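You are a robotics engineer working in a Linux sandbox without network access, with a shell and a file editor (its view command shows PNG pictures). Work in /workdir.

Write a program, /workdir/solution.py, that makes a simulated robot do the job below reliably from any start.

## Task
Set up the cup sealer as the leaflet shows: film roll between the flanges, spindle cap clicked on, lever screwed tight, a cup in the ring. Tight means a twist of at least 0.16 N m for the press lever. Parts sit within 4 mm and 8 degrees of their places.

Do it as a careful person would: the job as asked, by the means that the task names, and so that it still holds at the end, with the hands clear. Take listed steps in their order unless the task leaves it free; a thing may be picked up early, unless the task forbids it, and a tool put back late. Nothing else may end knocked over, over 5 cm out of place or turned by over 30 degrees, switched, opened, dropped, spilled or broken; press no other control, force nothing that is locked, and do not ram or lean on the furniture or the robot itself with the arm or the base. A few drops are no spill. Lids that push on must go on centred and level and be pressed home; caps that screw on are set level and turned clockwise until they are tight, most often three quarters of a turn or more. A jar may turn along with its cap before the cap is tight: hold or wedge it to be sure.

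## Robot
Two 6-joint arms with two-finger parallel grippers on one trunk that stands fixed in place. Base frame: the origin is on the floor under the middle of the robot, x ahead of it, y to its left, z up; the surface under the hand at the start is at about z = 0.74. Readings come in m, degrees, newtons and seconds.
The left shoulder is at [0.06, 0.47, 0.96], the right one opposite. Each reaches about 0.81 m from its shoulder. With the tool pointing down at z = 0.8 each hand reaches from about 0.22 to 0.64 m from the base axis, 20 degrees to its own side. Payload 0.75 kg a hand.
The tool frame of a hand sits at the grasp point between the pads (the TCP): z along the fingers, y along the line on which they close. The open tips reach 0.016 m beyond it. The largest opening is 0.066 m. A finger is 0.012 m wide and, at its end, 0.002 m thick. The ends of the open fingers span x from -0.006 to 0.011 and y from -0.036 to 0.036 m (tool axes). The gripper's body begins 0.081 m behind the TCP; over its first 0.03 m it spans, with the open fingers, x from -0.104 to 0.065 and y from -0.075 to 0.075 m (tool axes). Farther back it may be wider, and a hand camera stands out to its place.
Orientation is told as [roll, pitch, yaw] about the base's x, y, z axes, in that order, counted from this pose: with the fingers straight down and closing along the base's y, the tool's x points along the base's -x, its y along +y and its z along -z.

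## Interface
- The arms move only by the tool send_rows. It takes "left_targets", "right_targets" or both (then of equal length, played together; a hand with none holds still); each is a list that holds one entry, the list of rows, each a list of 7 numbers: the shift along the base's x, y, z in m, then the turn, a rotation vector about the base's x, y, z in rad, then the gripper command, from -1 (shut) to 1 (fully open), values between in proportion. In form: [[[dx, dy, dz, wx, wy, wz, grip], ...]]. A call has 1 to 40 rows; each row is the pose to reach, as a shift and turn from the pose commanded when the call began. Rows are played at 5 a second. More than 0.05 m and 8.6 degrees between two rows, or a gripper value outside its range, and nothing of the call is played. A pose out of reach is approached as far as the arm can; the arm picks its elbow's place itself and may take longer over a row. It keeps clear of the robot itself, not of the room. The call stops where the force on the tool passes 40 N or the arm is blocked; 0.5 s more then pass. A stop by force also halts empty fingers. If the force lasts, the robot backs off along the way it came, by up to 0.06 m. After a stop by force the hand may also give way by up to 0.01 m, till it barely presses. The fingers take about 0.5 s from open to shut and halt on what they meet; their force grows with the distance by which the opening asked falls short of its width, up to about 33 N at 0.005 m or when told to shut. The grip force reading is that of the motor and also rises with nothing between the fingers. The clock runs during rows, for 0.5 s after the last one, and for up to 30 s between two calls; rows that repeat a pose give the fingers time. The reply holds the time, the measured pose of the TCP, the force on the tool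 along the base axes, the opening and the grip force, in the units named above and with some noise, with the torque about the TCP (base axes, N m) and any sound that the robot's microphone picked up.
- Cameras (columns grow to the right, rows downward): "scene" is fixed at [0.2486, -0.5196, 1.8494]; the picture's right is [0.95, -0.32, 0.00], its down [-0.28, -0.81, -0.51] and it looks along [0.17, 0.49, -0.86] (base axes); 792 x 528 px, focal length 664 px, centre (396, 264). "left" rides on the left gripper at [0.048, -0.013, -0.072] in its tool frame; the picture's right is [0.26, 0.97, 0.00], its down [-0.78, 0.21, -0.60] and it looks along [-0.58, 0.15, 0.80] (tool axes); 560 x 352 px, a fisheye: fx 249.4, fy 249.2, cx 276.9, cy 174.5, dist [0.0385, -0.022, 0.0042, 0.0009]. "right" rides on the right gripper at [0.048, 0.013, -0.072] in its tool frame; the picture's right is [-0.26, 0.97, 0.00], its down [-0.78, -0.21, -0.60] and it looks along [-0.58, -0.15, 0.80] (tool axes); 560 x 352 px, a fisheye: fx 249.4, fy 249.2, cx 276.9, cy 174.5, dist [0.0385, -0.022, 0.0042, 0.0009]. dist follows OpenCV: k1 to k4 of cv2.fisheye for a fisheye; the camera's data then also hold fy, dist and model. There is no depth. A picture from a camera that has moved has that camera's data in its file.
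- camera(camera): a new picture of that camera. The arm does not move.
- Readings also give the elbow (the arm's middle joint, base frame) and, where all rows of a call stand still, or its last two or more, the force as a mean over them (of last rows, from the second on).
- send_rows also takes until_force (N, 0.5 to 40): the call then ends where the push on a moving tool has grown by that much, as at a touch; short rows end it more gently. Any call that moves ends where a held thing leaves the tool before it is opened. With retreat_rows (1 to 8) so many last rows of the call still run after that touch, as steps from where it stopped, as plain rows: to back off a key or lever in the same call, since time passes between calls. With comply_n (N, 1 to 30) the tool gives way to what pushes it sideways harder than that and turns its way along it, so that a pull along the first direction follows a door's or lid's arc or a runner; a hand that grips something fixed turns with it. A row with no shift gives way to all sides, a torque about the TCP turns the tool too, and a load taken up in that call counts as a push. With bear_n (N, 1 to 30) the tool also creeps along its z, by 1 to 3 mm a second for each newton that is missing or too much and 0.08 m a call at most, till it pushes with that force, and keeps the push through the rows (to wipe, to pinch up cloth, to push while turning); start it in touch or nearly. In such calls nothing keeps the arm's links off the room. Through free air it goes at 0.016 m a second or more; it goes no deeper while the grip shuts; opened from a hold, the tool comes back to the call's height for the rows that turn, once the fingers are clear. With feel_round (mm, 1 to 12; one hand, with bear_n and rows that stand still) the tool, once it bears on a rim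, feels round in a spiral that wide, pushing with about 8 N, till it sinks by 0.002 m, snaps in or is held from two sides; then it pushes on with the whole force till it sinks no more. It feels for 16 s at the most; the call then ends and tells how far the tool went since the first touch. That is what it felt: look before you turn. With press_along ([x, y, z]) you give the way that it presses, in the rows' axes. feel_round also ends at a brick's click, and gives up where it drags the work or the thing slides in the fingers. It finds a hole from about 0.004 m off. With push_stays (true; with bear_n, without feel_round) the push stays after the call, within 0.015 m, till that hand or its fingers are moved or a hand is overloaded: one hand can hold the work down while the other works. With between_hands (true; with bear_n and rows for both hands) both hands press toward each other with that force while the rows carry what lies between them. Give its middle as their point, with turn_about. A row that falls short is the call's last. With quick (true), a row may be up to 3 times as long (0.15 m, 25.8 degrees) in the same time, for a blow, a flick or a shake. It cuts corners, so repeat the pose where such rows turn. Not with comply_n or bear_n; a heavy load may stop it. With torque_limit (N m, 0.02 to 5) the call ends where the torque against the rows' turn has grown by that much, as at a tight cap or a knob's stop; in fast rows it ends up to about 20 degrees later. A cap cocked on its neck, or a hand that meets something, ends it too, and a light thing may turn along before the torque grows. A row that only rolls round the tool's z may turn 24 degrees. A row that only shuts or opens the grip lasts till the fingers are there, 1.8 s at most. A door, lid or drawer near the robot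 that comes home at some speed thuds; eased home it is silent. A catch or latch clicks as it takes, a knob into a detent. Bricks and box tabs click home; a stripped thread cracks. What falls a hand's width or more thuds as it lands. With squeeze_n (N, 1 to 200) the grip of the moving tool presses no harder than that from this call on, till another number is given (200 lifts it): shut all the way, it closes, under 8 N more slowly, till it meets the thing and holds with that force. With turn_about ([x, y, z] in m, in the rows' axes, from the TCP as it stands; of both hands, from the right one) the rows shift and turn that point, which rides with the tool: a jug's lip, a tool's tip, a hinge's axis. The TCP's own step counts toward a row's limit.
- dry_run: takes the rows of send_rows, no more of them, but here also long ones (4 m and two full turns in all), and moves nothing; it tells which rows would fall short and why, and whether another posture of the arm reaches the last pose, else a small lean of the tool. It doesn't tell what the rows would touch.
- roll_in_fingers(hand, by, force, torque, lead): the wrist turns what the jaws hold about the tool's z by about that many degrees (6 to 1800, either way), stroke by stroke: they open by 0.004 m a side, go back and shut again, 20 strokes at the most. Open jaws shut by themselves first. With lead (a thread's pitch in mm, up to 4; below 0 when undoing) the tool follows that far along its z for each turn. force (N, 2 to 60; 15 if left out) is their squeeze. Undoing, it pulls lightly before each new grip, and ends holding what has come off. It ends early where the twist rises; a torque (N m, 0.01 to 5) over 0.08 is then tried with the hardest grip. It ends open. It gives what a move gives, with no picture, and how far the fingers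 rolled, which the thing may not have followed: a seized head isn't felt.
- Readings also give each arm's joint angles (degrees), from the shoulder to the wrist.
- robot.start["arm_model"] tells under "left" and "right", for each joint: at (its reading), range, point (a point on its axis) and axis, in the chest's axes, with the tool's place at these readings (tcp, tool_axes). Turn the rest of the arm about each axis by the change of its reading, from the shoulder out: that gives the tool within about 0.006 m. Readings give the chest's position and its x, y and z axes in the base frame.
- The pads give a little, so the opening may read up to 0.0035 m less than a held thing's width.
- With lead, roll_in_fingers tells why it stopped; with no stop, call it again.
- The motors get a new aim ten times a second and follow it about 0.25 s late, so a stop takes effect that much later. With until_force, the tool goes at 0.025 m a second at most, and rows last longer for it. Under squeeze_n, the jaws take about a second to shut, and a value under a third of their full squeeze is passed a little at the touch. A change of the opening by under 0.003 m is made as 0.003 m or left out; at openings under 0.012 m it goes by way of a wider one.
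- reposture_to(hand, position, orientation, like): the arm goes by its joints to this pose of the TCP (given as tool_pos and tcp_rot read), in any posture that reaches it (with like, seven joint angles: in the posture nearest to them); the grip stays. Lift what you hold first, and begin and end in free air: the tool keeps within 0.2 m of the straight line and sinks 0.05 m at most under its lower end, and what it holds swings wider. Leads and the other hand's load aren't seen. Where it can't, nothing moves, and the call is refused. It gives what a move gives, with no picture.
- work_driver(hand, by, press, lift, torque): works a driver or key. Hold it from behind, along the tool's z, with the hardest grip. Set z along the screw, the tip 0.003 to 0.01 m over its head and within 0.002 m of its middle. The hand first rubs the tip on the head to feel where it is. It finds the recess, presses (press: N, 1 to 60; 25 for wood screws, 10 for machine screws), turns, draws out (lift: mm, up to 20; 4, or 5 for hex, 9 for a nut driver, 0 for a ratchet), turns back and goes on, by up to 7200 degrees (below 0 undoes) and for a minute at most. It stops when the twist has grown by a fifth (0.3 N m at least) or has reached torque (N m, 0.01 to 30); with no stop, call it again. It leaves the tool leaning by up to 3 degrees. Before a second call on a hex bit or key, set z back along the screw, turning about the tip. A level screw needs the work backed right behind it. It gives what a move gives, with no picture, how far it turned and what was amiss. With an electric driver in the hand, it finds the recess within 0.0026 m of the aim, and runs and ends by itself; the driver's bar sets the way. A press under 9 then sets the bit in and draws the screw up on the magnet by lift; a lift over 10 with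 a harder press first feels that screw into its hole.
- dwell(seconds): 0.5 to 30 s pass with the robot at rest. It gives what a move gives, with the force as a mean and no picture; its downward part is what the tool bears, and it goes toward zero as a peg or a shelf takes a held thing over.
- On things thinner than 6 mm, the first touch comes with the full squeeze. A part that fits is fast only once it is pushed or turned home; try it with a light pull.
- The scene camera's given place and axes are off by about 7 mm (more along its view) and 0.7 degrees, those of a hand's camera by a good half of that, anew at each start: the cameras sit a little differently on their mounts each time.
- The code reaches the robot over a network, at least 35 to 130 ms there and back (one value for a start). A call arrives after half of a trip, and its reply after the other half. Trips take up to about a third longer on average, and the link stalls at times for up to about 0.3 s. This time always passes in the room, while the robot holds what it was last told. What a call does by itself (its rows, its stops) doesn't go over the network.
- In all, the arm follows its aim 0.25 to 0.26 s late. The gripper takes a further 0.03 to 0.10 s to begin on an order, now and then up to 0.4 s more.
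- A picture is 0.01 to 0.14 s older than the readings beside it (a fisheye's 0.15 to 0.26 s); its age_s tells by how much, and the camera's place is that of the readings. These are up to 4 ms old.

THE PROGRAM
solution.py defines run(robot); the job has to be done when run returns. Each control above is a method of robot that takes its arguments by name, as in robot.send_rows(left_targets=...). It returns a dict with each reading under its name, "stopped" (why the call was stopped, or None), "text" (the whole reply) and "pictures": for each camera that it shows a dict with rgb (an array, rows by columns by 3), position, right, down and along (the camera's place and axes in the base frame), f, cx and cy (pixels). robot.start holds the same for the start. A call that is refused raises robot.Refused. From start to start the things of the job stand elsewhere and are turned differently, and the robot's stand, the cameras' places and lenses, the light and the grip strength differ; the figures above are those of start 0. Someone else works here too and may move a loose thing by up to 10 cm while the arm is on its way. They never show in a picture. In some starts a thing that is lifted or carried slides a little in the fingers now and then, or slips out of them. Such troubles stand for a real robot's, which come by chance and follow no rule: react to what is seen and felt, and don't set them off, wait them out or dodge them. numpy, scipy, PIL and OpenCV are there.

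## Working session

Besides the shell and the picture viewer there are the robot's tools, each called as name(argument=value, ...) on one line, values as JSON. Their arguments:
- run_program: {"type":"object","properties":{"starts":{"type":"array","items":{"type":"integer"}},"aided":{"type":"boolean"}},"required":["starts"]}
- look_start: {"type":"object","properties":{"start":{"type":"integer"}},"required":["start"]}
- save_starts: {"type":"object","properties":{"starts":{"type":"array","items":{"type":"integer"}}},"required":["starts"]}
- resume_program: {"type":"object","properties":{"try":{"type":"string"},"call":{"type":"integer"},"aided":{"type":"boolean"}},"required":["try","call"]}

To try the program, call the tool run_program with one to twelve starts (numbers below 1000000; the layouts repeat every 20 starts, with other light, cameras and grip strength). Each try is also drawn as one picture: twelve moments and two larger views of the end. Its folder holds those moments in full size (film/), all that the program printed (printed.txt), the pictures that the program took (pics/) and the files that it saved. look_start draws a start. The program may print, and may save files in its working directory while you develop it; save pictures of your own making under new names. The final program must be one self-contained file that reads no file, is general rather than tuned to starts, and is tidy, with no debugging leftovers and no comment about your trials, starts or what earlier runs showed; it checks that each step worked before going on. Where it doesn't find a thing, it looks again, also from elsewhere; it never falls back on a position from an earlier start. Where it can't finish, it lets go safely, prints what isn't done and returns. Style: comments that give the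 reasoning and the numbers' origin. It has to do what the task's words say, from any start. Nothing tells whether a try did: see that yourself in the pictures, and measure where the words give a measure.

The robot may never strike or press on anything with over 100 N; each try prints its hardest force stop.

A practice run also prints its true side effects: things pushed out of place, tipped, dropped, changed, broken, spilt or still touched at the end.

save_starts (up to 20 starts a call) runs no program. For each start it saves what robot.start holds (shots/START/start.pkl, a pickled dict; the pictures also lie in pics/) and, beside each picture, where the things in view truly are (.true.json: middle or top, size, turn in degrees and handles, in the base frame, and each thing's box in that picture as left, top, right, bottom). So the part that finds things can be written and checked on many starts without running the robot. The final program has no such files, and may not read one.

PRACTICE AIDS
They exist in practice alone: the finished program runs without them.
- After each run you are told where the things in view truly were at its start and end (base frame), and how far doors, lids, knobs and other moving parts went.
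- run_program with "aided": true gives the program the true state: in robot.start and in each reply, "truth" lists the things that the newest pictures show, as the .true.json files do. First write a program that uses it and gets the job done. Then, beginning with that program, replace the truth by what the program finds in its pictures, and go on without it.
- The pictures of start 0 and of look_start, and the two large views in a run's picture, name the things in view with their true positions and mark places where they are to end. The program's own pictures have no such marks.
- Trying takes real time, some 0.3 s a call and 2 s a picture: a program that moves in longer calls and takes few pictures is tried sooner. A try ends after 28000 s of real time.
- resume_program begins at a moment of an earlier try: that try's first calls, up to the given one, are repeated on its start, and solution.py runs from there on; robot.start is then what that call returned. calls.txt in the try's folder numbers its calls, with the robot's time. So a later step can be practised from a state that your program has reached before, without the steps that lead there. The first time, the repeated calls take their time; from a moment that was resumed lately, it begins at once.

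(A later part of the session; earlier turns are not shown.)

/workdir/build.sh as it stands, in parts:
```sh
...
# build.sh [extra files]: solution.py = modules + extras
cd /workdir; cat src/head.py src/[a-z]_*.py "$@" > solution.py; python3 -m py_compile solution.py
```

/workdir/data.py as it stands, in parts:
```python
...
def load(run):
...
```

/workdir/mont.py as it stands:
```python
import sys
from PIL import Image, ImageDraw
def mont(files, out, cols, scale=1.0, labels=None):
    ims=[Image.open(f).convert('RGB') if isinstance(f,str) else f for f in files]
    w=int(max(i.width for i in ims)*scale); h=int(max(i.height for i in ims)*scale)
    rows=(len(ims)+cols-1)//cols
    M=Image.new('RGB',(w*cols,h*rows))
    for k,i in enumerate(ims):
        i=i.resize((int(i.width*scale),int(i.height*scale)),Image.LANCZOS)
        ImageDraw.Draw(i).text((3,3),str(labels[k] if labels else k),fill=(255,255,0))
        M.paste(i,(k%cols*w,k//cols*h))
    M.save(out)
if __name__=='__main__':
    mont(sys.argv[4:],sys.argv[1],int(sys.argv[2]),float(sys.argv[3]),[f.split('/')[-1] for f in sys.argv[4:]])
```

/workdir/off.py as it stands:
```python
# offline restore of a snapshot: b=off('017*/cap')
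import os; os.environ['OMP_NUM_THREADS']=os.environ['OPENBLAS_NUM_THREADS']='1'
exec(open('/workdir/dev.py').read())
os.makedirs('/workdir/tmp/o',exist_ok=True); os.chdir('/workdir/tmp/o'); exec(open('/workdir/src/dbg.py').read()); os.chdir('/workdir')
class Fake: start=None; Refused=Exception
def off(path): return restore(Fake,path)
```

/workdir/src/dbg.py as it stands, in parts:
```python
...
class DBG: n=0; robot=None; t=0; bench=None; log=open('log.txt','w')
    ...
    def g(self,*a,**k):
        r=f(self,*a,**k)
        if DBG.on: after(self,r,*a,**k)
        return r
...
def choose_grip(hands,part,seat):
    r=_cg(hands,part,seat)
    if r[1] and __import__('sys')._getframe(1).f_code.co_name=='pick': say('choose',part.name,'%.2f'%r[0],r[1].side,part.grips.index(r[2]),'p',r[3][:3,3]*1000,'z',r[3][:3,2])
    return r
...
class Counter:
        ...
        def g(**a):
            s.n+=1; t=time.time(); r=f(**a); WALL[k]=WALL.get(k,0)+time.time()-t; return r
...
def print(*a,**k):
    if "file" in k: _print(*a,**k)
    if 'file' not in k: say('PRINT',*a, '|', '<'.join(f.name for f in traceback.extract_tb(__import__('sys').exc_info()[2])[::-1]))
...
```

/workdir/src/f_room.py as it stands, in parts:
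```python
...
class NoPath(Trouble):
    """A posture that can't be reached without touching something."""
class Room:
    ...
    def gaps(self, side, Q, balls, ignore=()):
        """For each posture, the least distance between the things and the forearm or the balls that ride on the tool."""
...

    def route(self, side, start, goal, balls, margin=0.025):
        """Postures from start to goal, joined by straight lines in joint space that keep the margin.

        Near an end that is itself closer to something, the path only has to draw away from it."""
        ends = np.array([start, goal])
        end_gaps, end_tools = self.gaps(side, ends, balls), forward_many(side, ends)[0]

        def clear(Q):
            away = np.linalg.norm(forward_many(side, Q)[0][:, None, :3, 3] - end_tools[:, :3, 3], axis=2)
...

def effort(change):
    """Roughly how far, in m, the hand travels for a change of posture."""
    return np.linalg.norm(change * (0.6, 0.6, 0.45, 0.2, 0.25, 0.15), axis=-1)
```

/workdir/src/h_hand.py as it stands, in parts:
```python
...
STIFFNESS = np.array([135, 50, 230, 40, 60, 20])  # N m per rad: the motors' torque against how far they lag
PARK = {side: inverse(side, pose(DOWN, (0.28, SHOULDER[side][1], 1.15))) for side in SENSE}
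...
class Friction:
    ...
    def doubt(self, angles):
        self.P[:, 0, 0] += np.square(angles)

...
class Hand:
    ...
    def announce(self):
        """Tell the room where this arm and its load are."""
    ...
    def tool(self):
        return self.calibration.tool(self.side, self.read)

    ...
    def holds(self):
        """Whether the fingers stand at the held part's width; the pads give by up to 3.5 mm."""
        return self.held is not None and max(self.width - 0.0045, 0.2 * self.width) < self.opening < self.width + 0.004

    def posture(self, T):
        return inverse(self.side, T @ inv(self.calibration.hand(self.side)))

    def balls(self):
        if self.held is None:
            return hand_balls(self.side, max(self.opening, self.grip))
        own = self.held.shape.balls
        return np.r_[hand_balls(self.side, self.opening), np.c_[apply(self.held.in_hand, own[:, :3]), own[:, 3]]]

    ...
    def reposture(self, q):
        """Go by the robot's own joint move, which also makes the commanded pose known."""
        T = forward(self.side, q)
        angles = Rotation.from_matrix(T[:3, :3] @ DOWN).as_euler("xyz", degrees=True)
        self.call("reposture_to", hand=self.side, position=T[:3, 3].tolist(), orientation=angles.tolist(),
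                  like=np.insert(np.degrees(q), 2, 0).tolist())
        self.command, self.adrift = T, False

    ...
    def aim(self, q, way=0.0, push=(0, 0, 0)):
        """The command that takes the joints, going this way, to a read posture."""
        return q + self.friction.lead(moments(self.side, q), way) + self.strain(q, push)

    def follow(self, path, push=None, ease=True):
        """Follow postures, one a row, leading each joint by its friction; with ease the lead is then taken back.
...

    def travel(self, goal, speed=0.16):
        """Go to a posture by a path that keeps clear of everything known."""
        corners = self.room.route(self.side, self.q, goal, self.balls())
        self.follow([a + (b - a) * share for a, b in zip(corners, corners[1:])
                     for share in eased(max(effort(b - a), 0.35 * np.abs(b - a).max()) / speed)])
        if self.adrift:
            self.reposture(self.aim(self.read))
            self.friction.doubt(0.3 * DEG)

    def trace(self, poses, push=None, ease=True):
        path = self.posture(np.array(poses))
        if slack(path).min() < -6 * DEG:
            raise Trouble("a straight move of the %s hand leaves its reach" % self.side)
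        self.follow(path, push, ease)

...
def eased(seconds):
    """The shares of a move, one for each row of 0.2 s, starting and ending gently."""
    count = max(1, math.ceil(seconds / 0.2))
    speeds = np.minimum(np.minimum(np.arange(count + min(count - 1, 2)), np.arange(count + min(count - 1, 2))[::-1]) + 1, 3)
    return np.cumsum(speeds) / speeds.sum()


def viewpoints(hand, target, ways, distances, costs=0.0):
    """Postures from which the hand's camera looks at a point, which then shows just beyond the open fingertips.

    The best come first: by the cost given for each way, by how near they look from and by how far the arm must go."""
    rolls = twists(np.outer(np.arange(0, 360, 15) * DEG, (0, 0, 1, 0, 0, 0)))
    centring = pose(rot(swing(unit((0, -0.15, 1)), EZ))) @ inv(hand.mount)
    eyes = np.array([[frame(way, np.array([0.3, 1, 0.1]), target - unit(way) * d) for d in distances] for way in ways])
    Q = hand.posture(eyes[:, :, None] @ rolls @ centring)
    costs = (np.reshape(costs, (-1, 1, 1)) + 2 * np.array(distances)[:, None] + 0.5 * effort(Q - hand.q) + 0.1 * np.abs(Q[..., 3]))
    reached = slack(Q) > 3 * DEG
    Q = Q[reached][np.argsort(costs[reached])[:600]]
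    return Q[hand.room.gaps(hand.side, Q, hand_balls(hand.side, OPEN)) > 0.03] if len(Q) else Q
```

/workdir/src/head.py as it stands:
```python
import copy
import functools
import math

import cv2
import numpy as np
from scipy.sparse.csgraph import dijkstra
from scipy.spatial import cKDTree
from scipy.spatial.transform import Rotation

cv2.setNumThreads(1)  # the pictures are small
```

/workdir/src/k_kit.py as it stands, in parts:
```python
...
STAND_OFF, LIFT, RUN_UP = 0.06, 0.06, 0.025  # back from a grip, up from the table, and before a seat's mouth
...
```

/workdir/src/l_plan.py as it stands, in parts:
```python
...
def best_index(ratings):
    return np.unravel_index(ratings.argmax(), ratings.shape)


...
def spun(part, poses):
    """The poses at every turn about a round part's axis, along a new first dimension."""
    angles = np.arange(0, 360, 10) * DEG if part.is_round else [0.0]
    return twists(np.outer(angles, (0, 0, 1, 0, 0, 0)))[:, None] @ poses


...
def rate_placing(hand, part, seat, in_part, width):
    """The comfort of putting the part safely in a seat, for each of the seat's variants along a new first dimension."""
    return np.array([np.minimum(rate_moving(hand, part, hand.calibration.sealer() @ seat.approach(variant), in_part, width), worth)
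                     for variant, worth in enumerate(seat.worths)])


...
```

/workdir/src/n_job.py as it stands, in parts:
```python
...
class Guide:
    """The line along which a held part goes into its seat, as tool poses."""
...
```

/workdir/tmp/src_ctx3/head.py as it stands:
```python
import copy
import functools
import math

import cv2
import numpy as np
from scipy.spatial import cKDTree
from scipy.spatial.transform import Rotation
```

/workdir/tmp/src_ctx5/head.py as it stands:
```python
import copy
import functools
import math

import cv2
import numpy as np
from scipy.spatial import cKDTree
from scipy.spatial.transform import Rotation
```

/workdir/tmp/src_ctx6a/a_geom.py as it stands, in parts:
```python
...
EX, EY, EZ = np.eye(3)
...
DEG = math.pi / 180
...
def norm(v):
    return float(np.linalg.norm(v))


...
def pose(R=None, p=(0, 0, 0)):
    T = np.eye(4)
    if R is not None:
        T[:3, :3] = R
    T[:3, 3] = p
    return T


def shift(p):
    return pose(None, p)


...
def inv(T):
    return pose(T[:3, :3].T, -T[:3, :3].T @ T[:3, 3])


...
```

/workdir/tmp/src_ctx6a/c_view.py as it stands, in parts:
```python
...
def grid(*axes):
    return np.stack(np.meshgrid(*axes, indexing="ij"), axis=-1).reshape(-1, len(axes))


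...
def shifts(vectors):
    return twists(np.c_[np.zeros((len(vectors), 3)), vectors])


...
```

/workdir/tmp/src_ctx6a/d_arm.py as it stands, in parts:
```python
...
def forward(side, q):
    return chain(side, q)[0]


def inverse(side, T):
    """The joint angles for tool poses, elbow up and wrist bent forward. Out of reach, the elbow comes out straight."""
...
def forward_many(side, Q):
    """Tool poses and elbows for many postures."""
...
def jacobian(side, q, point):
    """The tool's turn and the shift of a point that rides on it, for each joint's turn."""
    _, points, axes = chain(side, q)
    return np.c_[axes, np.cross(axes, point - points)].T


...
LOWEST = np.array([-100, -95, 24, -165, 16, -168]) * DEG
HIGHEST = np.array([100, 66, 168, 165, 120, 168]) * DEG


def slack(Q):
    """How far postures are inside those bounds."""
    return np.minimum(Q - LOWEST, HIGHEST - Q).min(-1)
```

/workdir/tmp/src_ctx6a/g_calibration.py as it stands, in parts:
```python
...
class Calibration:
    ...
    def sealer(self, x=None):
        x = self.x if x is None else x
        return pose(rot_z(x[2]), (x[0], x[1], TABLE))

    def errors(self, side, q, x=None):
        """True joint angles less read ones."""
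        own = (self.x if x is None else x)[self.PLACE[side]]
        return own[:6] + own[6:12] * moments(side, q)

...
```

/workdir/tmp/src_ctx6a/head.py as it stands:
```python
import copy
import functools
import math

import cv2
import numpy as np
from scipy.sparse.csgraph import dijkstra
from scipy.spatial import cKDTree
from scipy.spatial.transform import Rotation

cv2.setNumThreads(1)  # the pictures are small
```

```bash
cd /workdir; grep -n " 47[0-9]\.\| 46[6-9]\." runs/027_start7/calls.txt | cut -c1-260; awk '/===== pan/{f=1} f' runs/027_start7/log.txt | grep -A6 " 467.9 " | cut -c1-200; ls runs/027_start7/film; echo; awk '/===== lever/{f=1} f' runs/027_start9/log.txt | grep -v "choose\|settle\|grip \|torque 0.[23]" | head -42| cut -c1-150
```

```text
151:151 467.9 s send_rows
152:152 468.0 s camera
153:153 475.5 s send_rows
154:154 478.3 s send_rows
 467.9   line l err [ 2.4  1.8 -1.6] F [-0.2 -3.2 -0.5] q [ 84.  45.  81. -57.  70. 134.]
 475.5   TEXT stops so far: 1, the hardest at 41 N | stopped in row 33 (left hand): the force on the tool passed its limit at 41 N (the readings are from after the stop); the commanded pose is now the
 475.5 PRINT pan: the left arm was stopped: stopped in row 33 (left hand): the force on the tool passed its limit at 41 N (the readings are from after the stop); the commanded pose is now the measured
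 478.3   TEXT stops so far: 1, the hardest at 41 N
 478.3   line l err [ 1.8  1.6 -2.1] F [ 1.4 -3.3  0.3] q [ 78.  52.  44. -29. 113.  -8.]
 487.0   TEXT stops so far: 1, the hardest at 41 N
 488.2   TEXT stops so far: 1, the hardest at 41 N
00_0s.png
01_42s.png
02_80s.png
03_147s.png
04_195s.png
05_291s.png
06_370s.png
07_514s.png
08_649s.png
09_915s.png
10_1071s.png
11_1215s.png

 594.4 ===== lever
 603.1   travel l [  8.  25.  73. -23.  97. -69.] err [ 0.1  0.2 -0.3  0.   0.1 -0.1]
 603.1   fit f028 fit<close_fit share 0.42 support 13 z [ 0.   0.1  0.   0.1 -0.1  0.3] sealer 0.72/80
 603.1 PRINT lever: the lever is not where it was | close_fit<pick<bring<install
 609.2   travel l [  21.   36.   78.  -44.   88. -154.] err [-0.  -0.4  0.2 -0.1 -0.2 -0. ]
 609.2   fit f029 fit<measure share 0.52 support 54 z [-0.   0.1  0.  -0.1  0.5 -0. ] sealer 0.73/81 -
 609.2 MEASURE lever short -246.6 aside 415.2 tilt 1.3
 614.9   travel l [  18.   27.   77.  -37.   87. -136.] err [ 0.1  0.2  0.3 -0.  -0.1  0.2]
 614.9   fit f030 fit<close_fit share 0.65 support 33 z [ 0.6  0.4 -0.  -0.5 -0.1 -0.9] sealer -
 625.0   travel l [ 32.  43. 106. -80.  97. -32.] err [-0.1  0.  -0.1 -0.2  0.2 -0.1]
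 625.0   fit f031 fit<close_fit share 0.67 support 123 z [-0.1 -1.4 -0.   1.6  0.   0.7] sealer - -
 627.4   line l err [-1.4  0.5  0.6] F [-2.2  1.3  0.4] q [ 28.  43. 107. -84.  95. -30.]
 631.3   line l err [1.5 0.4 0.6] F [-0.8  0.4 -0.2] q [ 23.  43. 107. -88.  93. -30.]
 637.6   line l err [ 1.  -1.2  1.6] F [ 4.4 -2.9 -3.1] q [ 23.  33. 109. -88.  93. -38.]
 637.6   fit f032 check_hold<pick share 0.66 support 84 z [-0.  -0.1 -0.1 -0.2  0.3 -0.6] sealer -
 655.1   travel l [ 29.  12.  91. 111.  34.  66.] err [-0.  -0.4  0.2 -0.7  0.2  1. ]
 662.7   travel r [  50.   27.   65.  -11.   28. -122.] err [ 0.1 -0.2 -0.1 -0.5  0.6  0.1]
 671.0   travel r [ 59.  40.  39. -20.  62.  42.] err [-0.   0.1 -0.1  0.4 -0.1 -0.6]
 679.3   travel r [  0. -24.  96.   0. 108.   0.] err [ 0.1 -0.2  0.4  0.  -0.3  0.3]
 679.3   fit f033 check_hold<watch share 0.55 support 211 z [-0.  -0.5  0.5  0.5 -0.2 -0.3] sealer 0.72/64 0.72/329 0.72/300
 682.0   line l err [ 1.3 -0.5  1. ] F [ 3.4 -1.4 -0.1] q [ 29.  14.  94. 119.  36.  57.]
 690.2   line l err [ 0.2 -0.5  0.8] F [ 1.7  0.3 -0.5] q [ 29.  14.  95. 121.  38.  55.]
 690.2  enter True depth 5.2
 695.3   line l err [-0.4 -0.2 -5.8] F [-2.5  1.8 -9.1] q [20. 39. 56. 93. 81. 86.]
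 695.3  thread caught True short -0.9
 699.5   line l err [ 0.5 -1.9 -5.8] F [ 4.6 -1.3  0.5] q [13. 38. 59. 93. 88. 84.]
 706.0   travel l [34. 17. 54. 16. 78. 32.] err [-0.1  0.2 -0.3  0.   0.3  0.2]
 706.0   fit f034 fit<measure share 0.72 support 192 z [-0.  -0.2  0.   0.5  0.3 -0.4] sealer 0.64/80 0.72/328
 706.0 MEASURE lever short 6.9 aside 1.4 tilt 0.6
 706.0 stroke 100 left p [  4.3   0.  144.5] z [-0.9  0.  -0.5]
 712.0   travel l [ 60.  26.  52. -56.  79.  69.] err [-0.   0.1 -0.4  0.  -0.  -0.3]
 712.0   fit f035 fit<close_fit share 0.70 support 275 z [ 0.2 -0.   0.   0.1  0.1  0.1] sealer 0.64/80 0.72/328 0.73/111
 714.5   line l err [-1.6 -0.2  3.9] F [-5.9  9.2 -6.5] q [ 58.  27.  51. -55.  76.  67.]
 718.7   line l err [-0.  -0.6  0.2] F [-3.3  3.  -1.9] q [ 55.  30.  50. -55.  73.  67.]
 976.3   torque 0.72
 985.6   TEXT stops so far: 1, the hardest at 40 N | stopped in row 9 (left hand): the force on the tool passed its limit at 40 N (the readings are fr
 985.6 PRINT lever: the left arm was stopped: stopped in row 9 (left hand): the force on the tool passed its limit at 40 N (the readings are from afte
 987.0   TEXT stops so far: 2, the hardest at 54 N | stopped in row 4 (left hand): the force on the tool passed its limit at 54 N (the readings are fr
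 987.0 PRINT lever: the left arm was stopped: stopped in row 4 (left hand): the force on the tool passed its limit at 54 N (the readings are from afte
 988.5   TEXT stops so far: 3, the hardest at 54 N | stopped in row 4 (left hand): the force on the tool passed its limit at 47 N (the readings are fr
 988.5 PRINT lever: the left arm was stopped: stopped in row 4 (left hand): the force on the tool passed its limit at 47 N (the readings are from afte
 989.8   TEXT stops so far: 4, the hardest at 54 N | stopped in row 4 (left hand): the force on the tool passed its limit at 44 N (the readings are fr
```

```bash
cd /workdir; tail -32 runs/027_start9/log.txt | head -12 | cut -c1-120; python3 - <<'EOF'
import cv2,numpy as np,glob
a=cv2.imread(sorted(glob.glob('runs/027_start9/film/*'))[-1]); print(a.shape, sorted(glob.glob('runs/027_start9/film/*'))[-3:])
EOF
```

```text
 941.3   grip 28.8 force 33.3
 945.1   torque 0.24
 946.0   grip 42.8 force 0.1
 951.7   grip 28.8 force 32.7
 955.5   torque 0.26
 956.5   grip 42.8 force 0.0
 962.2   grip 29.2 force 33.2
 965.9   torque 0.30
 966.9   grip 42.1 force 0.1
 972.6   grip 28.6 force 32.8
 976.3   torque 0.72
 977.3   grip 42.8 force 0.1
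(400, 640, 3) ['runs/027_start9/film/09_638s.png', 'runs/027_start9/film/10_888s.png', 'runs/027_start9/film/11_997s.png']
```

View /workdir/runs/027_start9/film.png

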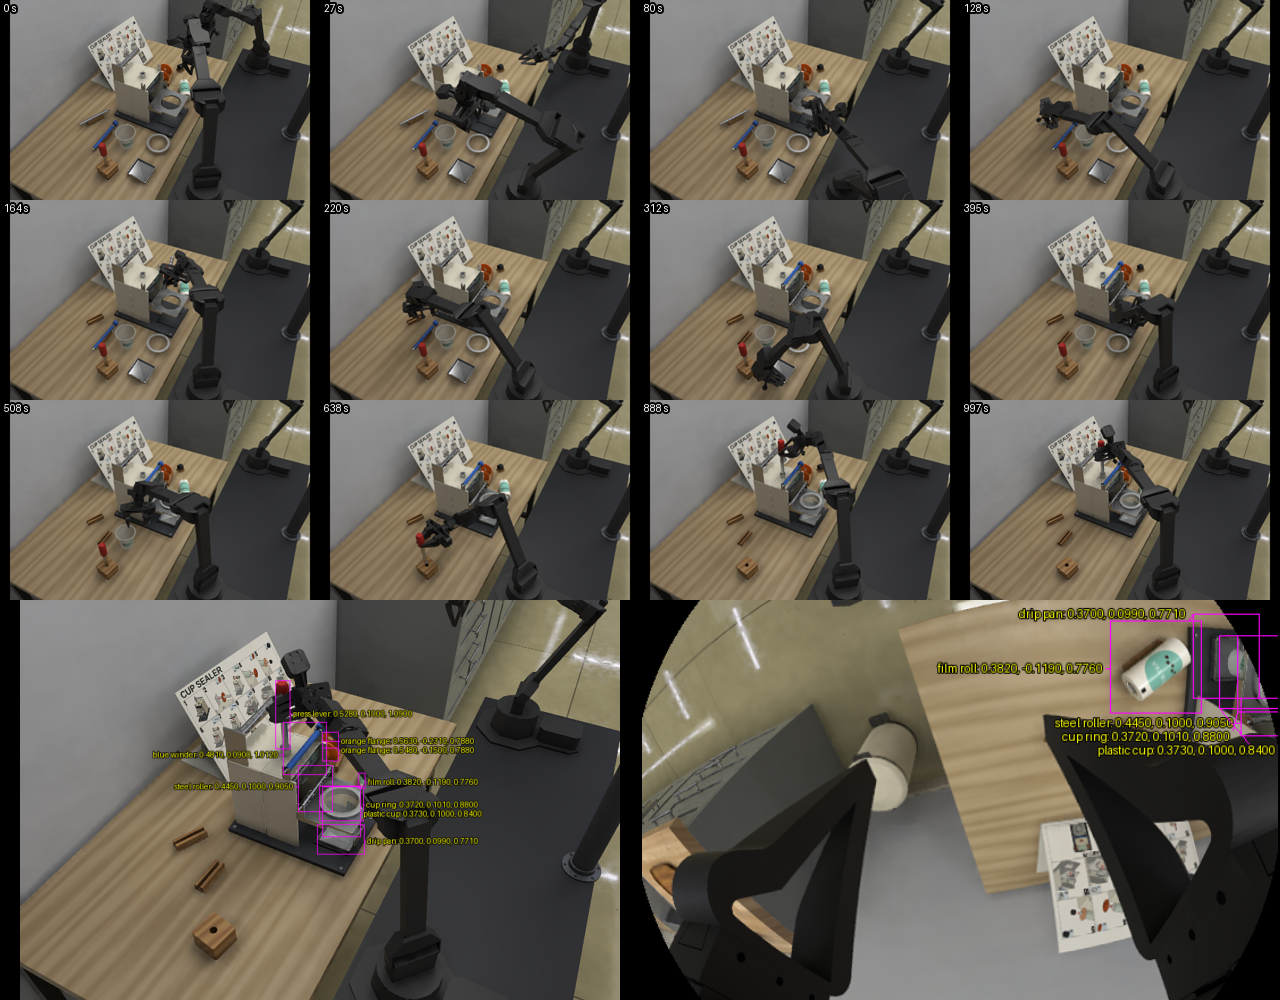

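```bash
cd /workdir; for s in 0 1 3 5 7 9 10 12; do echo -n "$s: "; grep -o "force [0-9.]*" runs/027_start$s/log.txt | awk '$2>15{s+=$2;n++}END{printf "%.0f  ",s/n}'; done; echo; cat > t.py <<'EOF'
exec(open('off.py').read())
DBG.on=False
def held_state(b,name):
    p=b.P[name]; r,h,g,ip=choose_grip(b.hands,p,p.entry)
    for x in b.hands: x.read=PARK[x.side].copy(); x.announce()
    q=h.posture(shift(EZ*LIFT)@p.pose@ip); h.read=q-b.calibration.errors(h.side,q); h.held=p; h.width=h.opening=g.width; h.grip=0; p.in_hand=inv(ip); h.announce()
    seat=p.entry; ratings=rate_placing(h,p,seat,spun(p,inv(p.in_hand)[None]),h.width)[...,0]; v,k=best_index(ratings)
    gd=Guide(h,seat,spun(p,np.eye(4)[None])[k,0],v)
    return h,h.posture(shift(b.calibration.sealer()[:3,:3]@seat.aside)@gd.tool(seat.mouth+RUN_UP)),v
if __name__=='__main__':
  for run,name in (('027_start1','pan'),('027_start9','pan'),('027_start12','pan'),('027_start5','winder'),('027_start1','winder')):
    b=off(run+'/'+name); DBG.on=False; h,goal,v=held_state(b,name)
    print(run,name,v,h.q/DEG,goal/DEG,b.room.gaps(h.side,np.array([h.q,goal]),h.balls())*1000)
    ok=[]
    for k in range(5):
        t=time.time()
        try: c=b.room.route(h.side,h.q,goal,h.balls()); ok.append((len(c),round(time.time()-t,1)))
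        except NoPath: ok.append((0,round(time.time()-t,1)))
    print(ok)
  FR=np.array([.16,.9,.42,.15,.28,.2])*DEG*STIFFNESS
  def noise(q):
    J=jacobian('left',q,forward('left',q)[:3,3]); return np.linalg.norm((grid(*[(-1,1)]*6)*FR)@np.linalg.inv(J)[:,3:],axis=1).max()
  for q in ([78,52,44,-29,113,-8],[78,52,34,-29,113,-8],[78,52,26,-29,113,-8],[55,30,50,-55,73,67],[32,5,99,101,23,74],[60,27,100,0,53,59],[60,27,70,0,53,59],[1,8,148,2,18,23]): print(q,round(noise(np.array(q)*DEG)))
EOF
python3 t.py
```

```text
0: 33  1: 33  3: 23  5: 30  7: 33  9: 33  10: 26  12: 33  
```

```bash
cd /workdir; sed -i "s/^if __name__=='__main__':/if 1:/" t.py; tail -5 dev.py; python3 t.py 2>&1 | tail -30
```

```text
        p=np.concatenate(allp)
        if len(p): c=(p.min(0)+p.max(0))/2; w=max((p.max(0)-p.min(0)).max()/2+12,30); crop=(c[0]-w,c[1]-w,c[0]+w,c[1]+w)
        else: crop=None
    if crop is not None: I=I.crop([int(c*scale) for c in crop])
    return I.rotate(180) if flip and view.dist is not None else I
```

```bash
cd /workdir; echo "print=_print" >> off.py; python3 t.py 2>&1 | tail -30
```

```text
027_start1 pan 3 [ -1.4  -7.7 148.1   0.6  39.8  34.4] [70.7 27.9 94.8  0.1 57.3 70.7] [34.  12.6]
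[(0, 2.8), (0, 2.4), (0, 2.6), (0, 2.6), (0, 2.8)]
027_start9 pan 0 [ -19.3   12.   126.3   27.2   54.8 -131.3] [ 71.   22.8 108.6 -34.   45.2  94.2] [34.  22.4]
[(4, 2.0), (0, 2.4), (4, 1.2), (4, 1.7), (4, 0.2)]
027_start12 pan 3 [-13.7  -3.4 143.1  -0.6  40.1 -26. ] [ 62.5  23.9 101.8  -0.   54.4  62.5] [34.  27.6]
[(4, 0.2), (4, 0.3), (5, 0.4), (4, 0.3), (4, 2.1)]
027_start5 winder 0 [12.7 36.1 83.4  1.  40.6 88.7] [ 48.8  24.8  60.9 -22.8  74.5 140.9] [34.  17.6]
[(5, 0.8), (0, 1.8), (0, 1.8), (0, 1.7), (4, 1.7)]
027_start1 winder 0 [10.4 44.2 66.2  1.1 79.5 96.2] [ 53.4  18.2  71.3 -24.8  73.1 147.1] [34.  16.8]
[(5, 1.3), (5, 0.9), (5, 1.5), (0, 1.8), (0, 1.9)]
[78, 52, 44, -29, 113, -8] 26
[78, 52, 34, -29, 113, -8] 37
[78, 52, 26, -29, 113, -8] 57
[55, 30, 50, -55, 73, 67] 22
[32, 5, 99, 101, 23, 74] 11
[60, 27, 100, 0, 53, 59] 11
[60, 27, 70, 0, 53, 59] 15
[1, 8, 148, 2, 18, 23] 9
```

```bash
cd /workdir; python3 - <<'EOF'
def sub(f,a,b):
    s=open(f).read(); assert s.count(a)==1,(f,a,s.count(a)); open(f,'w').write(s.replace(a,b))
F='src/f_room.py'
s=open(F).read(); a=s.index('    def route(self'); b=s.index('def effort(change)')
s=s[:a]+'''    def route(self, side, start, goal, balls, margin):
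        """Postures from start to goal, joined by straight lines in joint space that keep the margin, or None.

        Near an end that is itself closer to something, the path only has to draw away from it. Trees of free
        lines grow from both ends toward postures drawn by lot until they meet; corners are cut afterwards."""
        ends = np.array([start, goal])
        end_gaps, end_tools = self.gaps(side, ends, balls), forward_many(side, ends)[0]

        def reach(a, b):
            """The last free posture on the line from a to b."""
            Q = np.linspace(a, b, int(effort(a - b) / (0.4 * margin + 0.005)) + 3)
            for first in range(0, len(Q), 12):
                part = Q[first:first + 12]
                away = np.linalg.norm(forward_many(side, part)[0][:, None, :3, 3] - end_tools[:, :3, 3], axis=2)
                free = self.gaps(side, part, balls) > np.minimum(margin, (end_gaps - 0.002 + 4 * margin * away).min(1))
                if not free.all():
                    return Q[max(first + free.argmin() - 1, 0)]
            return b

        def grow(tree, target):
            branch = tree[effort(np.array([branch[-1] for branch in tree]) - target).argmin()]
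            tree.append(branch + [reach(branch[-1], target)])
            return tree[-1]

        if reach(start, goal) is goal:
            return [start, goal]
        # The lots: about the straight way but higher, and a short step from either end. The elbow stays well bent.
        vias = (start + (goal - start) * self.lots.uniform(-0.2, 1.2, (300, 1)).clip(0, 1)
                + self.lots.normal((0, -0.7, 0, 0, 0, 0), 1, (300, 6)) * self.lots.uniform(0.05, 0.5, (300, 1)))
        steps = inverse(side, shifts(self.lots.normal((0, 0, 0.06), 0.06, (100, 3)))[:, None] @ end_tools).reshape(-1, 6)
        vias = self.lots.permutation(np.r_[vias, steps])
        vias = vias[(slack(vias) > -3 * DEG) & (vias[:, 2] > min(WELL_BENT, start[2], goal[2]))]
        trees, paths = ([[start]], [[goal]]), []
        for k, via in enumerate(vias[self.gaps(side, vias, balls) > margin] if len(vias) else []):
            one = grow(trees[k % 2], via)
            two = grow(trees[1 - k % 2], one[-1])
            if two[-1] is one[-1]:
                path, corners = (one + two[-2::-1])[::-1 if k % 2 else 1], [0]
                while corners[-1] < len(path) - 1:
                    i = corners[-1]
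                    corners.append(next(j for j in range(len(path) - 1, i, -1) if j == i + 1 or reach(path[i], path[j]) is path[j]))
                paths.append([path[i] for i in corners])
                if len(paths) == 4:
                    break
        return min(paths, key=lambda path: (effort(np.diff(path, axis=0)) + 0.06).sum(), default=None)


'''+s[b:]
open(F,'w').write(s)
sub('src/head.py','from scipy.sparse.csgraph import dijkstra\n','')
sub('src/d_arm.py','''HIGHEST = np.array([100, 66, 168, 165, 120, 168]) * DEG
''','''HIGHEST = np.array([100, 66, 168, 165, 120, 168]) * DEG
WELL_BENT = 48 * DEG  # with a straighter elbow, the joints' friction alone reads as 25 N and more, near the stop at 40 N
''')
H='src/h_hand.py'
s=open(H).read(); a=s.index('    def travel(self'); b=s.index('    def trace(self')
s=s[:a]+'''    def travel(self, goal, haste=1.0):
        """Go to a posture by a path that keeps clear of everything known; the narrower the path, the slower."""
        for margin, speed in ((0.025, 0.16), (0.014, 0.1), (0.008, 0.06)):
            corners = self.room.route(self.side, self.q, goal, self.balls(), margin)
            if corners is not None:
                break
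        else:
            raise NoPath("no free path for the %s arm" % self.side)
        try:
            self.follow([a + (b - a) * share for a, b in zip(corners, corners[1:])
                         for share in eased(max(effort(b - a), 0.35 * np.abs(b - a).max()) / (speed * haste))])
        except Stopped:
            # Stretched out, the arm stops for its own friction; anywhere else it has met something or lost its load.
            if self.read[2] > WELL_BENT + 10 * DEG or haste < 0.3 or (self.held is not None and not self.holds()):
                raise
            self.travel(goal, haste / 2)
        if self.adrift:
            self.reposture(self.aim(self.read))
            self.friction.doubt(0.3 * DEG)

'''+s[b:]
open(H,'w').write(s)
sub(H,'''0.1 * np.abs(Q[..., 3]))
''','''0.1 * np.abs(Q[..., 3])
             + 3 * np.maximum(WELL_BENT - Q[..., 2], 0))
''')
EOF
cat > t2.py <<'EOF'
exec(open('t.py').read().split('if 1:')[0])
import sys
for run in ('027_start0','027_start1','027_start9','027_start12','027_start5','027_start7'):
  for name in ('roller','winder','pan','ring','cup','lever'):
    if not glob.glob('runs/%s/%s.pkl'%(run,name)): continue
    b=off(run+'/'+name); DBG.on=False
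    try: h,goal,v=held_state(b,name)
    except Exception as e: print(run,name,'nogrip'); continue
    ok=[]
    for k in range(3):
        t=time.time()
        for m in (.025,.014,.008):
            c=b.room.route(h.side,h.q,goal,h.balls(),m)
            if c is not None: break
        ok.append('%d/%d/%.2f/%.1fs'%(m*1000,len(c or []),effort(np.diff(c,axis=0)).sum() if c else 0,time.time()-t))
    print(run,name,'%.2f'%effort(h.q-goal),*ok)
EOF
python3 t2.py
```

```text
027_start0 roller 0.94 25/6/1.79/2.3s 25/4/1.66/1.4s 25/4/1.89/1.5s
027_start0 winder 0.58 25/4/1.03/0.8s 25/4/1.20/0.8s 25/4/1.04/0.5s
027_start0 pan nogrip
027_start1 roller 0.70 25/4/1.27/0.8s 25/4/1.23/1.1s 25/4/1.29/0.9s
027_start1 winder 0.55 25/4/0.97/0.6s 25/3/1.16/0.5s 25/3/0.96/0.3s
027_start1 pan 0.95 8/5/1.38/9.6s 14/5/1.92/7.0s 8/0/0.00/9.3s
027_start9 roller 0.82 25/5/1.45/0.8s 25/5/1.57/1.5s 25/4/2.12/1.0s
027_start9 winder 0.55 25/3/0.89/0.5s 25/4/0.81/0.9s 25/3/0.96/0.3s
027_start9 pan 1.15 14/5/1.44/4.9s 25/5/2.93/2.8s 25/4/1.76/1.1s
027_start9 ring 0.41 25/4/0.94/0.7s 25/4/0.70/0.6s 25/3/0.84/0.4s
027_start9 cup 0.87 25/3/1.27/0.9s 25/3/1.35/0.4s 25/3/1.20/0.5s
027_start9 lever 0.74 25/3/0.91/0.5s 25/3/1.10/0.4s 25/3/1.11/0.5s
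027_start12 roller 0.84 25/4/1.20/0.6s 25/4/1.39/0.7s 25/4/1.15/0.9s
027_start12 winder 0.48 25/4/0.83/0.5s 25/4/0.77/0.8s 25/4/0.98/0.3s
027_start12 pan 0.94 8/3/1.08/8.0s 14/3/1.37/5.6s 25/3/1.06/1.4s
027_start12 ring 0.76 25/3/0.95/0.6s 25/4/0.96/0.5s 25/3/1.13/0.6s
027_start12 cup 0.72 25/4/1.07/0.8s 25/3/1.22/0.3s 25/4/1.23/0.5s
027_start12 lever 0.96 25/3/1.18/0.3s 25/3/1.41/0.4s 25/3/1.23/0.3s
027_start5 roller 0.72 25/4/1.45/2.0s 25/4/1.24/0.9s 25/4/1.84/1.2s
027_start5 winder 0.48 25/4/1.22/0.8s 25/4/0.70/0.5s 25/4/1.03/0.6s
027_start5 pan 1.04 14/4/1.75/5.3s 8/5/1.81/7.7s 14/6/1.82/6.1s
027_start5 ring 0.68 25/3/0.87/0.5s 25/3/0.95/0.5s 25/3/0.99/0.5s
027_start5 cup 0.48 25/4/0.82/0.3s 25/4/0.88/0.4s 25/4/0.91/0.4s
027_start5 lever 0.80 25/4/1.15/0.5s 25/3/1.28/0.3s 25/3/1.23/0.7s
027_start7 roller 0.72 25/4/1.11/0.7s 25/4/1.21/1.1s 25/3/2.03/0.9s
027_start7 winder 0.65 25/4/1.66/0.7s 25/4/1.16/0.5s 25/5/1.52/0.9s
027_start7 pan 1.25 8/4/1.52/8.4s 14/5/1.45/5.3s 8/0/0.00/9.2s
027_start7 ring 0.76 25/3/1.18/0.6s 25/3/1.01/0.4s 25/3/0.85/0.5s
027_start7 cup 0.45 25/4/0.86/0.4s 25/3/1.07/0.4s 25/4/0.84/0.4s
027_start7 lever 0.79 25/4/0.85/0.6s 25/3/1.02/0.3s 25/3/1.11/0.2s
```

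```bash
cd /workdir; python3 - <<'EOF'
def sub(f,a,b):
    s=open(f).read(); assert s.count(a)==1,(f,a,s.count(a)); open(f,'w').write(s.replace(a,b))
F='src/f_room.py'
sub(F,'''        # The lots: about the straight way but higher, and a short step from either end. The elbow stays well bent.
''','''        # The lots: about the straight way but higher, and a step from either end, mostly along the table's edge or
        # upward, as the gaps run. The elbow stays well bent.
''')
sub(F,'''shifts(self.lots.normal((0, 0, 0.06), 0.06, (100, 3)))''','''shifts(self.lots.normal((0, 0, 0.04), (0.03, 0.12, 0.06), (150, 3)))''')
EOF
sed -i "s/for name in ('roller','winder','pan','ring','cup','lever')/for name in ('pan',)/" t2.py; python3 t2.py; cat > t3.py <<'EOF'
exec(open('t.py').read().split('if 1:')[0])
for run in ('027_start1','027_start7'):
    b=off(run+'/pan'); DBG.on=False; h,goal,v=held_state(b,'pan'); T=forward('left',goal); print(T[:3,3],T[:3,2],goal/DEG)
    for d in ((0,0,0),(0,.05,0),(0,.1,0),(0,.15,0),(0,.2,0),(0,0,.03),(0,0,.06),(0,.15,.06),(0,.2,.1)):
        q=inverse('left',shift(d)@T); g={n:b.room.gaps('left',q,h.balls(),[m for m in b.room.things if m!=n])[0] for n in b.room.things}
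        print(d,(q/DEG).round(),{n:round(x*1000) for n,x in g.items() if x<min(.03,max(g.values()))})
EOF
python3 t3.py
```

```text
027_start0 pan nogrip
027_start1 pan 0.95 8/0/0.00/11.3s 8/3/1.04/10.0s 8/3/1.03/9.2s
027_start9 pan 1.15 14/4/1.39/7.1s 14/4/1.56/3.6s 25/5/1.62/2.7s
027_start12 pan 0.94 25/5/1.16/3.6s 25/5/1.16/1.4s 25/3/1.10/1.1s
027_start5 pan 1.04 14/4/1.34/6.9s 25/4/1.42/1.0s 25/4/1.21/0.8s
027_start7 pan 1.25 14/4/1.61/6.6s 25/6/1.69/4.1s 25/6/1.86/1.4s
[0.2 0.  0.8] [-0.  0. -1.] [70.7 27.9 94.8  0.1 57.3 70.7]
(0, 0, 0) [71. 28. 95.  0. 57. 71.] {'furniture': 13, 'sealer': 28}
(0, 0.05, 0) [ 68.  21. 107.   0.  52.  68.] {'furniture': 13, 'sealer': 28}
(0, 0.1, 0) [ 65.  14. 118.   0.  48.  65.] {'furniture': 13, 'sealer': 28}
(0, 0.15, 0) [ 61.   8. 128.   0.  44.  61.] {'furniture': 13}
(0, 0.2, 0) [ 56.   1. 137.   0.  42.  56.] {'furniture': 13}
(0, 0, 0.03) [71. 25. 93.  0. 62. 71.] {'furniture': 23, 'sealer': 24}
(0, 0, 0.06) [71. 23. 91.  0. 67. 71.] {'sealer': -1}
(0, 0.15, 0.06) [ 61.  -0. 124.   0.  57.  61.] {'sealer': 22}
(0, 0.2, 0.1) [ 56. -12. 128.   0.  64.  56.] {}
[0.3 0.1 0.8] [ 0.3  0.  -0.9] [ 71.4  28.8  96.2 -24.5  51.3  86.7]
(0, 0, 0) [ 71.  29.  96. -24.  51.  87.] {'sealer': 27}
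(0, 0.05, 0) [ 69.  22. 109. -26.  46.  88.] {'sealer': 27}
(0, 0.1, 0) [ 66.  15. 120. -29.  41.  88.] {'sealer': 27}
(0, 0.15, 0) [ 62.   9. 130. -31.  36.  87.] {}
(0, 0.2, 0) [ 57.   3. 139. -33.  32.  85.] {}
(0, 0, 0.03) [ 71.  26.  95. -23.  55.  84.] {'sealer': 24}
(0, 0, 0.06) [ 71.  23.  93. -22.  60.  82.] {'sealer': -1}
(0, 0.15, 0.06) [ 62.   0. 126. -24.  47.  78.] {'sealer': 22}
(0, 0.2, 0.1) [ 57. -12. 130. -21.  52.  69.] {}
```

```bash
cd /workdir; python3 - <<'EOF'
F='src/f_room.py'
s=open(F).read(); a=s.index('        # The lots: about'); b=s.index('        for k, via in')
s=s[:a]+'''        # The gaps run along the table's edge and upward, so the trees begin with straight runs in these ways.
        trees, paths = ([[start]], [[goal]]), []
        for tree, tool in zip(trees, end_tools):
            for way in (EY, -EY, EZ, -tool[:3, 2]):
                branch = tree[0]
                for q in inverse(side, shifts(np.outer((0.05, 0.1, 0.17, 0.25), way)) @ tool):
                    if slack(q) < -3 * DEG or effort(q - branch[-1]) > 0.25 or reach(branch[-1], q) is not q:
                        break
                    branch = branch + [q]
                    tree.append(branch)
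        # The lots lie about the straight way but higher, or a step from a branch. The elbow stays well bent.
        vias = (start + (goal - start) * self.lots.uniform(-0.2, 1.2, (160, 1)).clip(0, 1)
                + self.lots.normal((0, -0.7, 0, 0, 0, 0), 1, (160, 6)) * self.lots.uniform(0.05, 0.5, (160, 1)))
        tips = forward_many(side, self.lots.choice([branch[-1] for tree in trees for branch in tree], 160))[0]
        vias = self.lots.permutation(np.r_[vias, inverse(side, shifts(self.lots.normal((0, 0, 0.06), 0.06, (160, 3))) @ tips)])
        vias = vias[(slack(vias) > -3 * DEG) & (vias[:, 2] > min(WELL_BENT, start[2], goal[2]))]
'''+s[b:]
open(F,'w').write(s)
EOF
sed -i "s/for name in ('pan',)/for name in ('pan','roller')/" t2.py; python3 t2.py
```

```text
027_start0 pan nogrip
027_start0 roller 0.94 25/4/1.29/0.9s 25/4/1.39/1.0s 25/5/1.92/1.4s
027_start1 pan 0.95 8/3/1.04/5.3s 8/3/1.07/5.3s 8/3/1.07/5.6s
027_start1 roller 0.70 25/4/2.01/0.9s 25/4/1.23/1.0s 25/4/1.56/1.0s
027_start9 pan 1.15 14/5/2.08/2.7s 14/5/1.76/2.5s 14/5/1.74/2.7s
027_start9 roller 0.82 25/5/1.43/1.2s 25/4/1.92/0.9s 25/5/1.97/1.0s
027_start12 pan 0.94 25/5/1.05/0.4s 25/5/1.05/0.4s 25/5/1.05/0.4s
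027_start12 roller 0.84 25/4/1.39/0.9s 25/5/1.69/0.8s 25/4/1.70/0.8s
027_start5 pan 1.04 25/3/1.41/0.7s 25/5/1.36/0.8s 25/5/1.32/0.7s
027_start5 roller 0.72 25/5/1.68/0.9s 25/4/1.22/0.7s 25/4/1.60/0.9s
027_start7 pan 1.25 25/7/1.68/0.8s 25/7/2.12/0.8s 25/6/1.66/0.7s
027_start7 roller 0.72 25/4/1.26/0.7s 25/4/1.50/0.7s 25/4/1.20/1.0s
```

```bash
cd /workdir && ls && wc -l src/*.py && cat build.sh
```

```text
__pycache__
ba0.py
build.sh
chk.py
data.py
dev.py
finger_fit.py
fm.py
kin.py
lg.sh
modelfit.py
mont.py
off.py
partfit.py
pics
plantest.py
prof.py
runs
sealer_fit.py
sealer_fit2.py
shots
solution.py
src
start0
t.py
t2.py
t3.py
tmp
why.py
   103 src/a_geom.py
   161 src/b_shape.py
    86 src/base0.py
   277 src/c_view.py
    82 src/d_arm.py
   115 src/dbg.py
   145 src/e_models.py
    23 src/exp1.py
    62 src/exp2.py
    33 src/exp3.py
    31 src/exp4.py
    62 src/exp5.py
    42 src/exp6.py
    46 src/exp7.py
    20 src/exp8.py
   107 src/f_room.py
    76 src/g_calibration.py
   295 src/h_hand.py
    11 src/head.py
    40 src/i_scene.py
   190 src/j_parts.py
   120 src/k_kit.py
   176 src/l_plan.py
   147 src/m_bench.py
   379 src/n_job.py
     2 src/try1.py
  2831 total
#!/bin/bash
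# build.sh [extra files]: solution.py = modules + extras
cd /workdir; cat src/head.py src/[a-z]_*.py "$@" > solution.py; python3 -m py_compile solution.py
```

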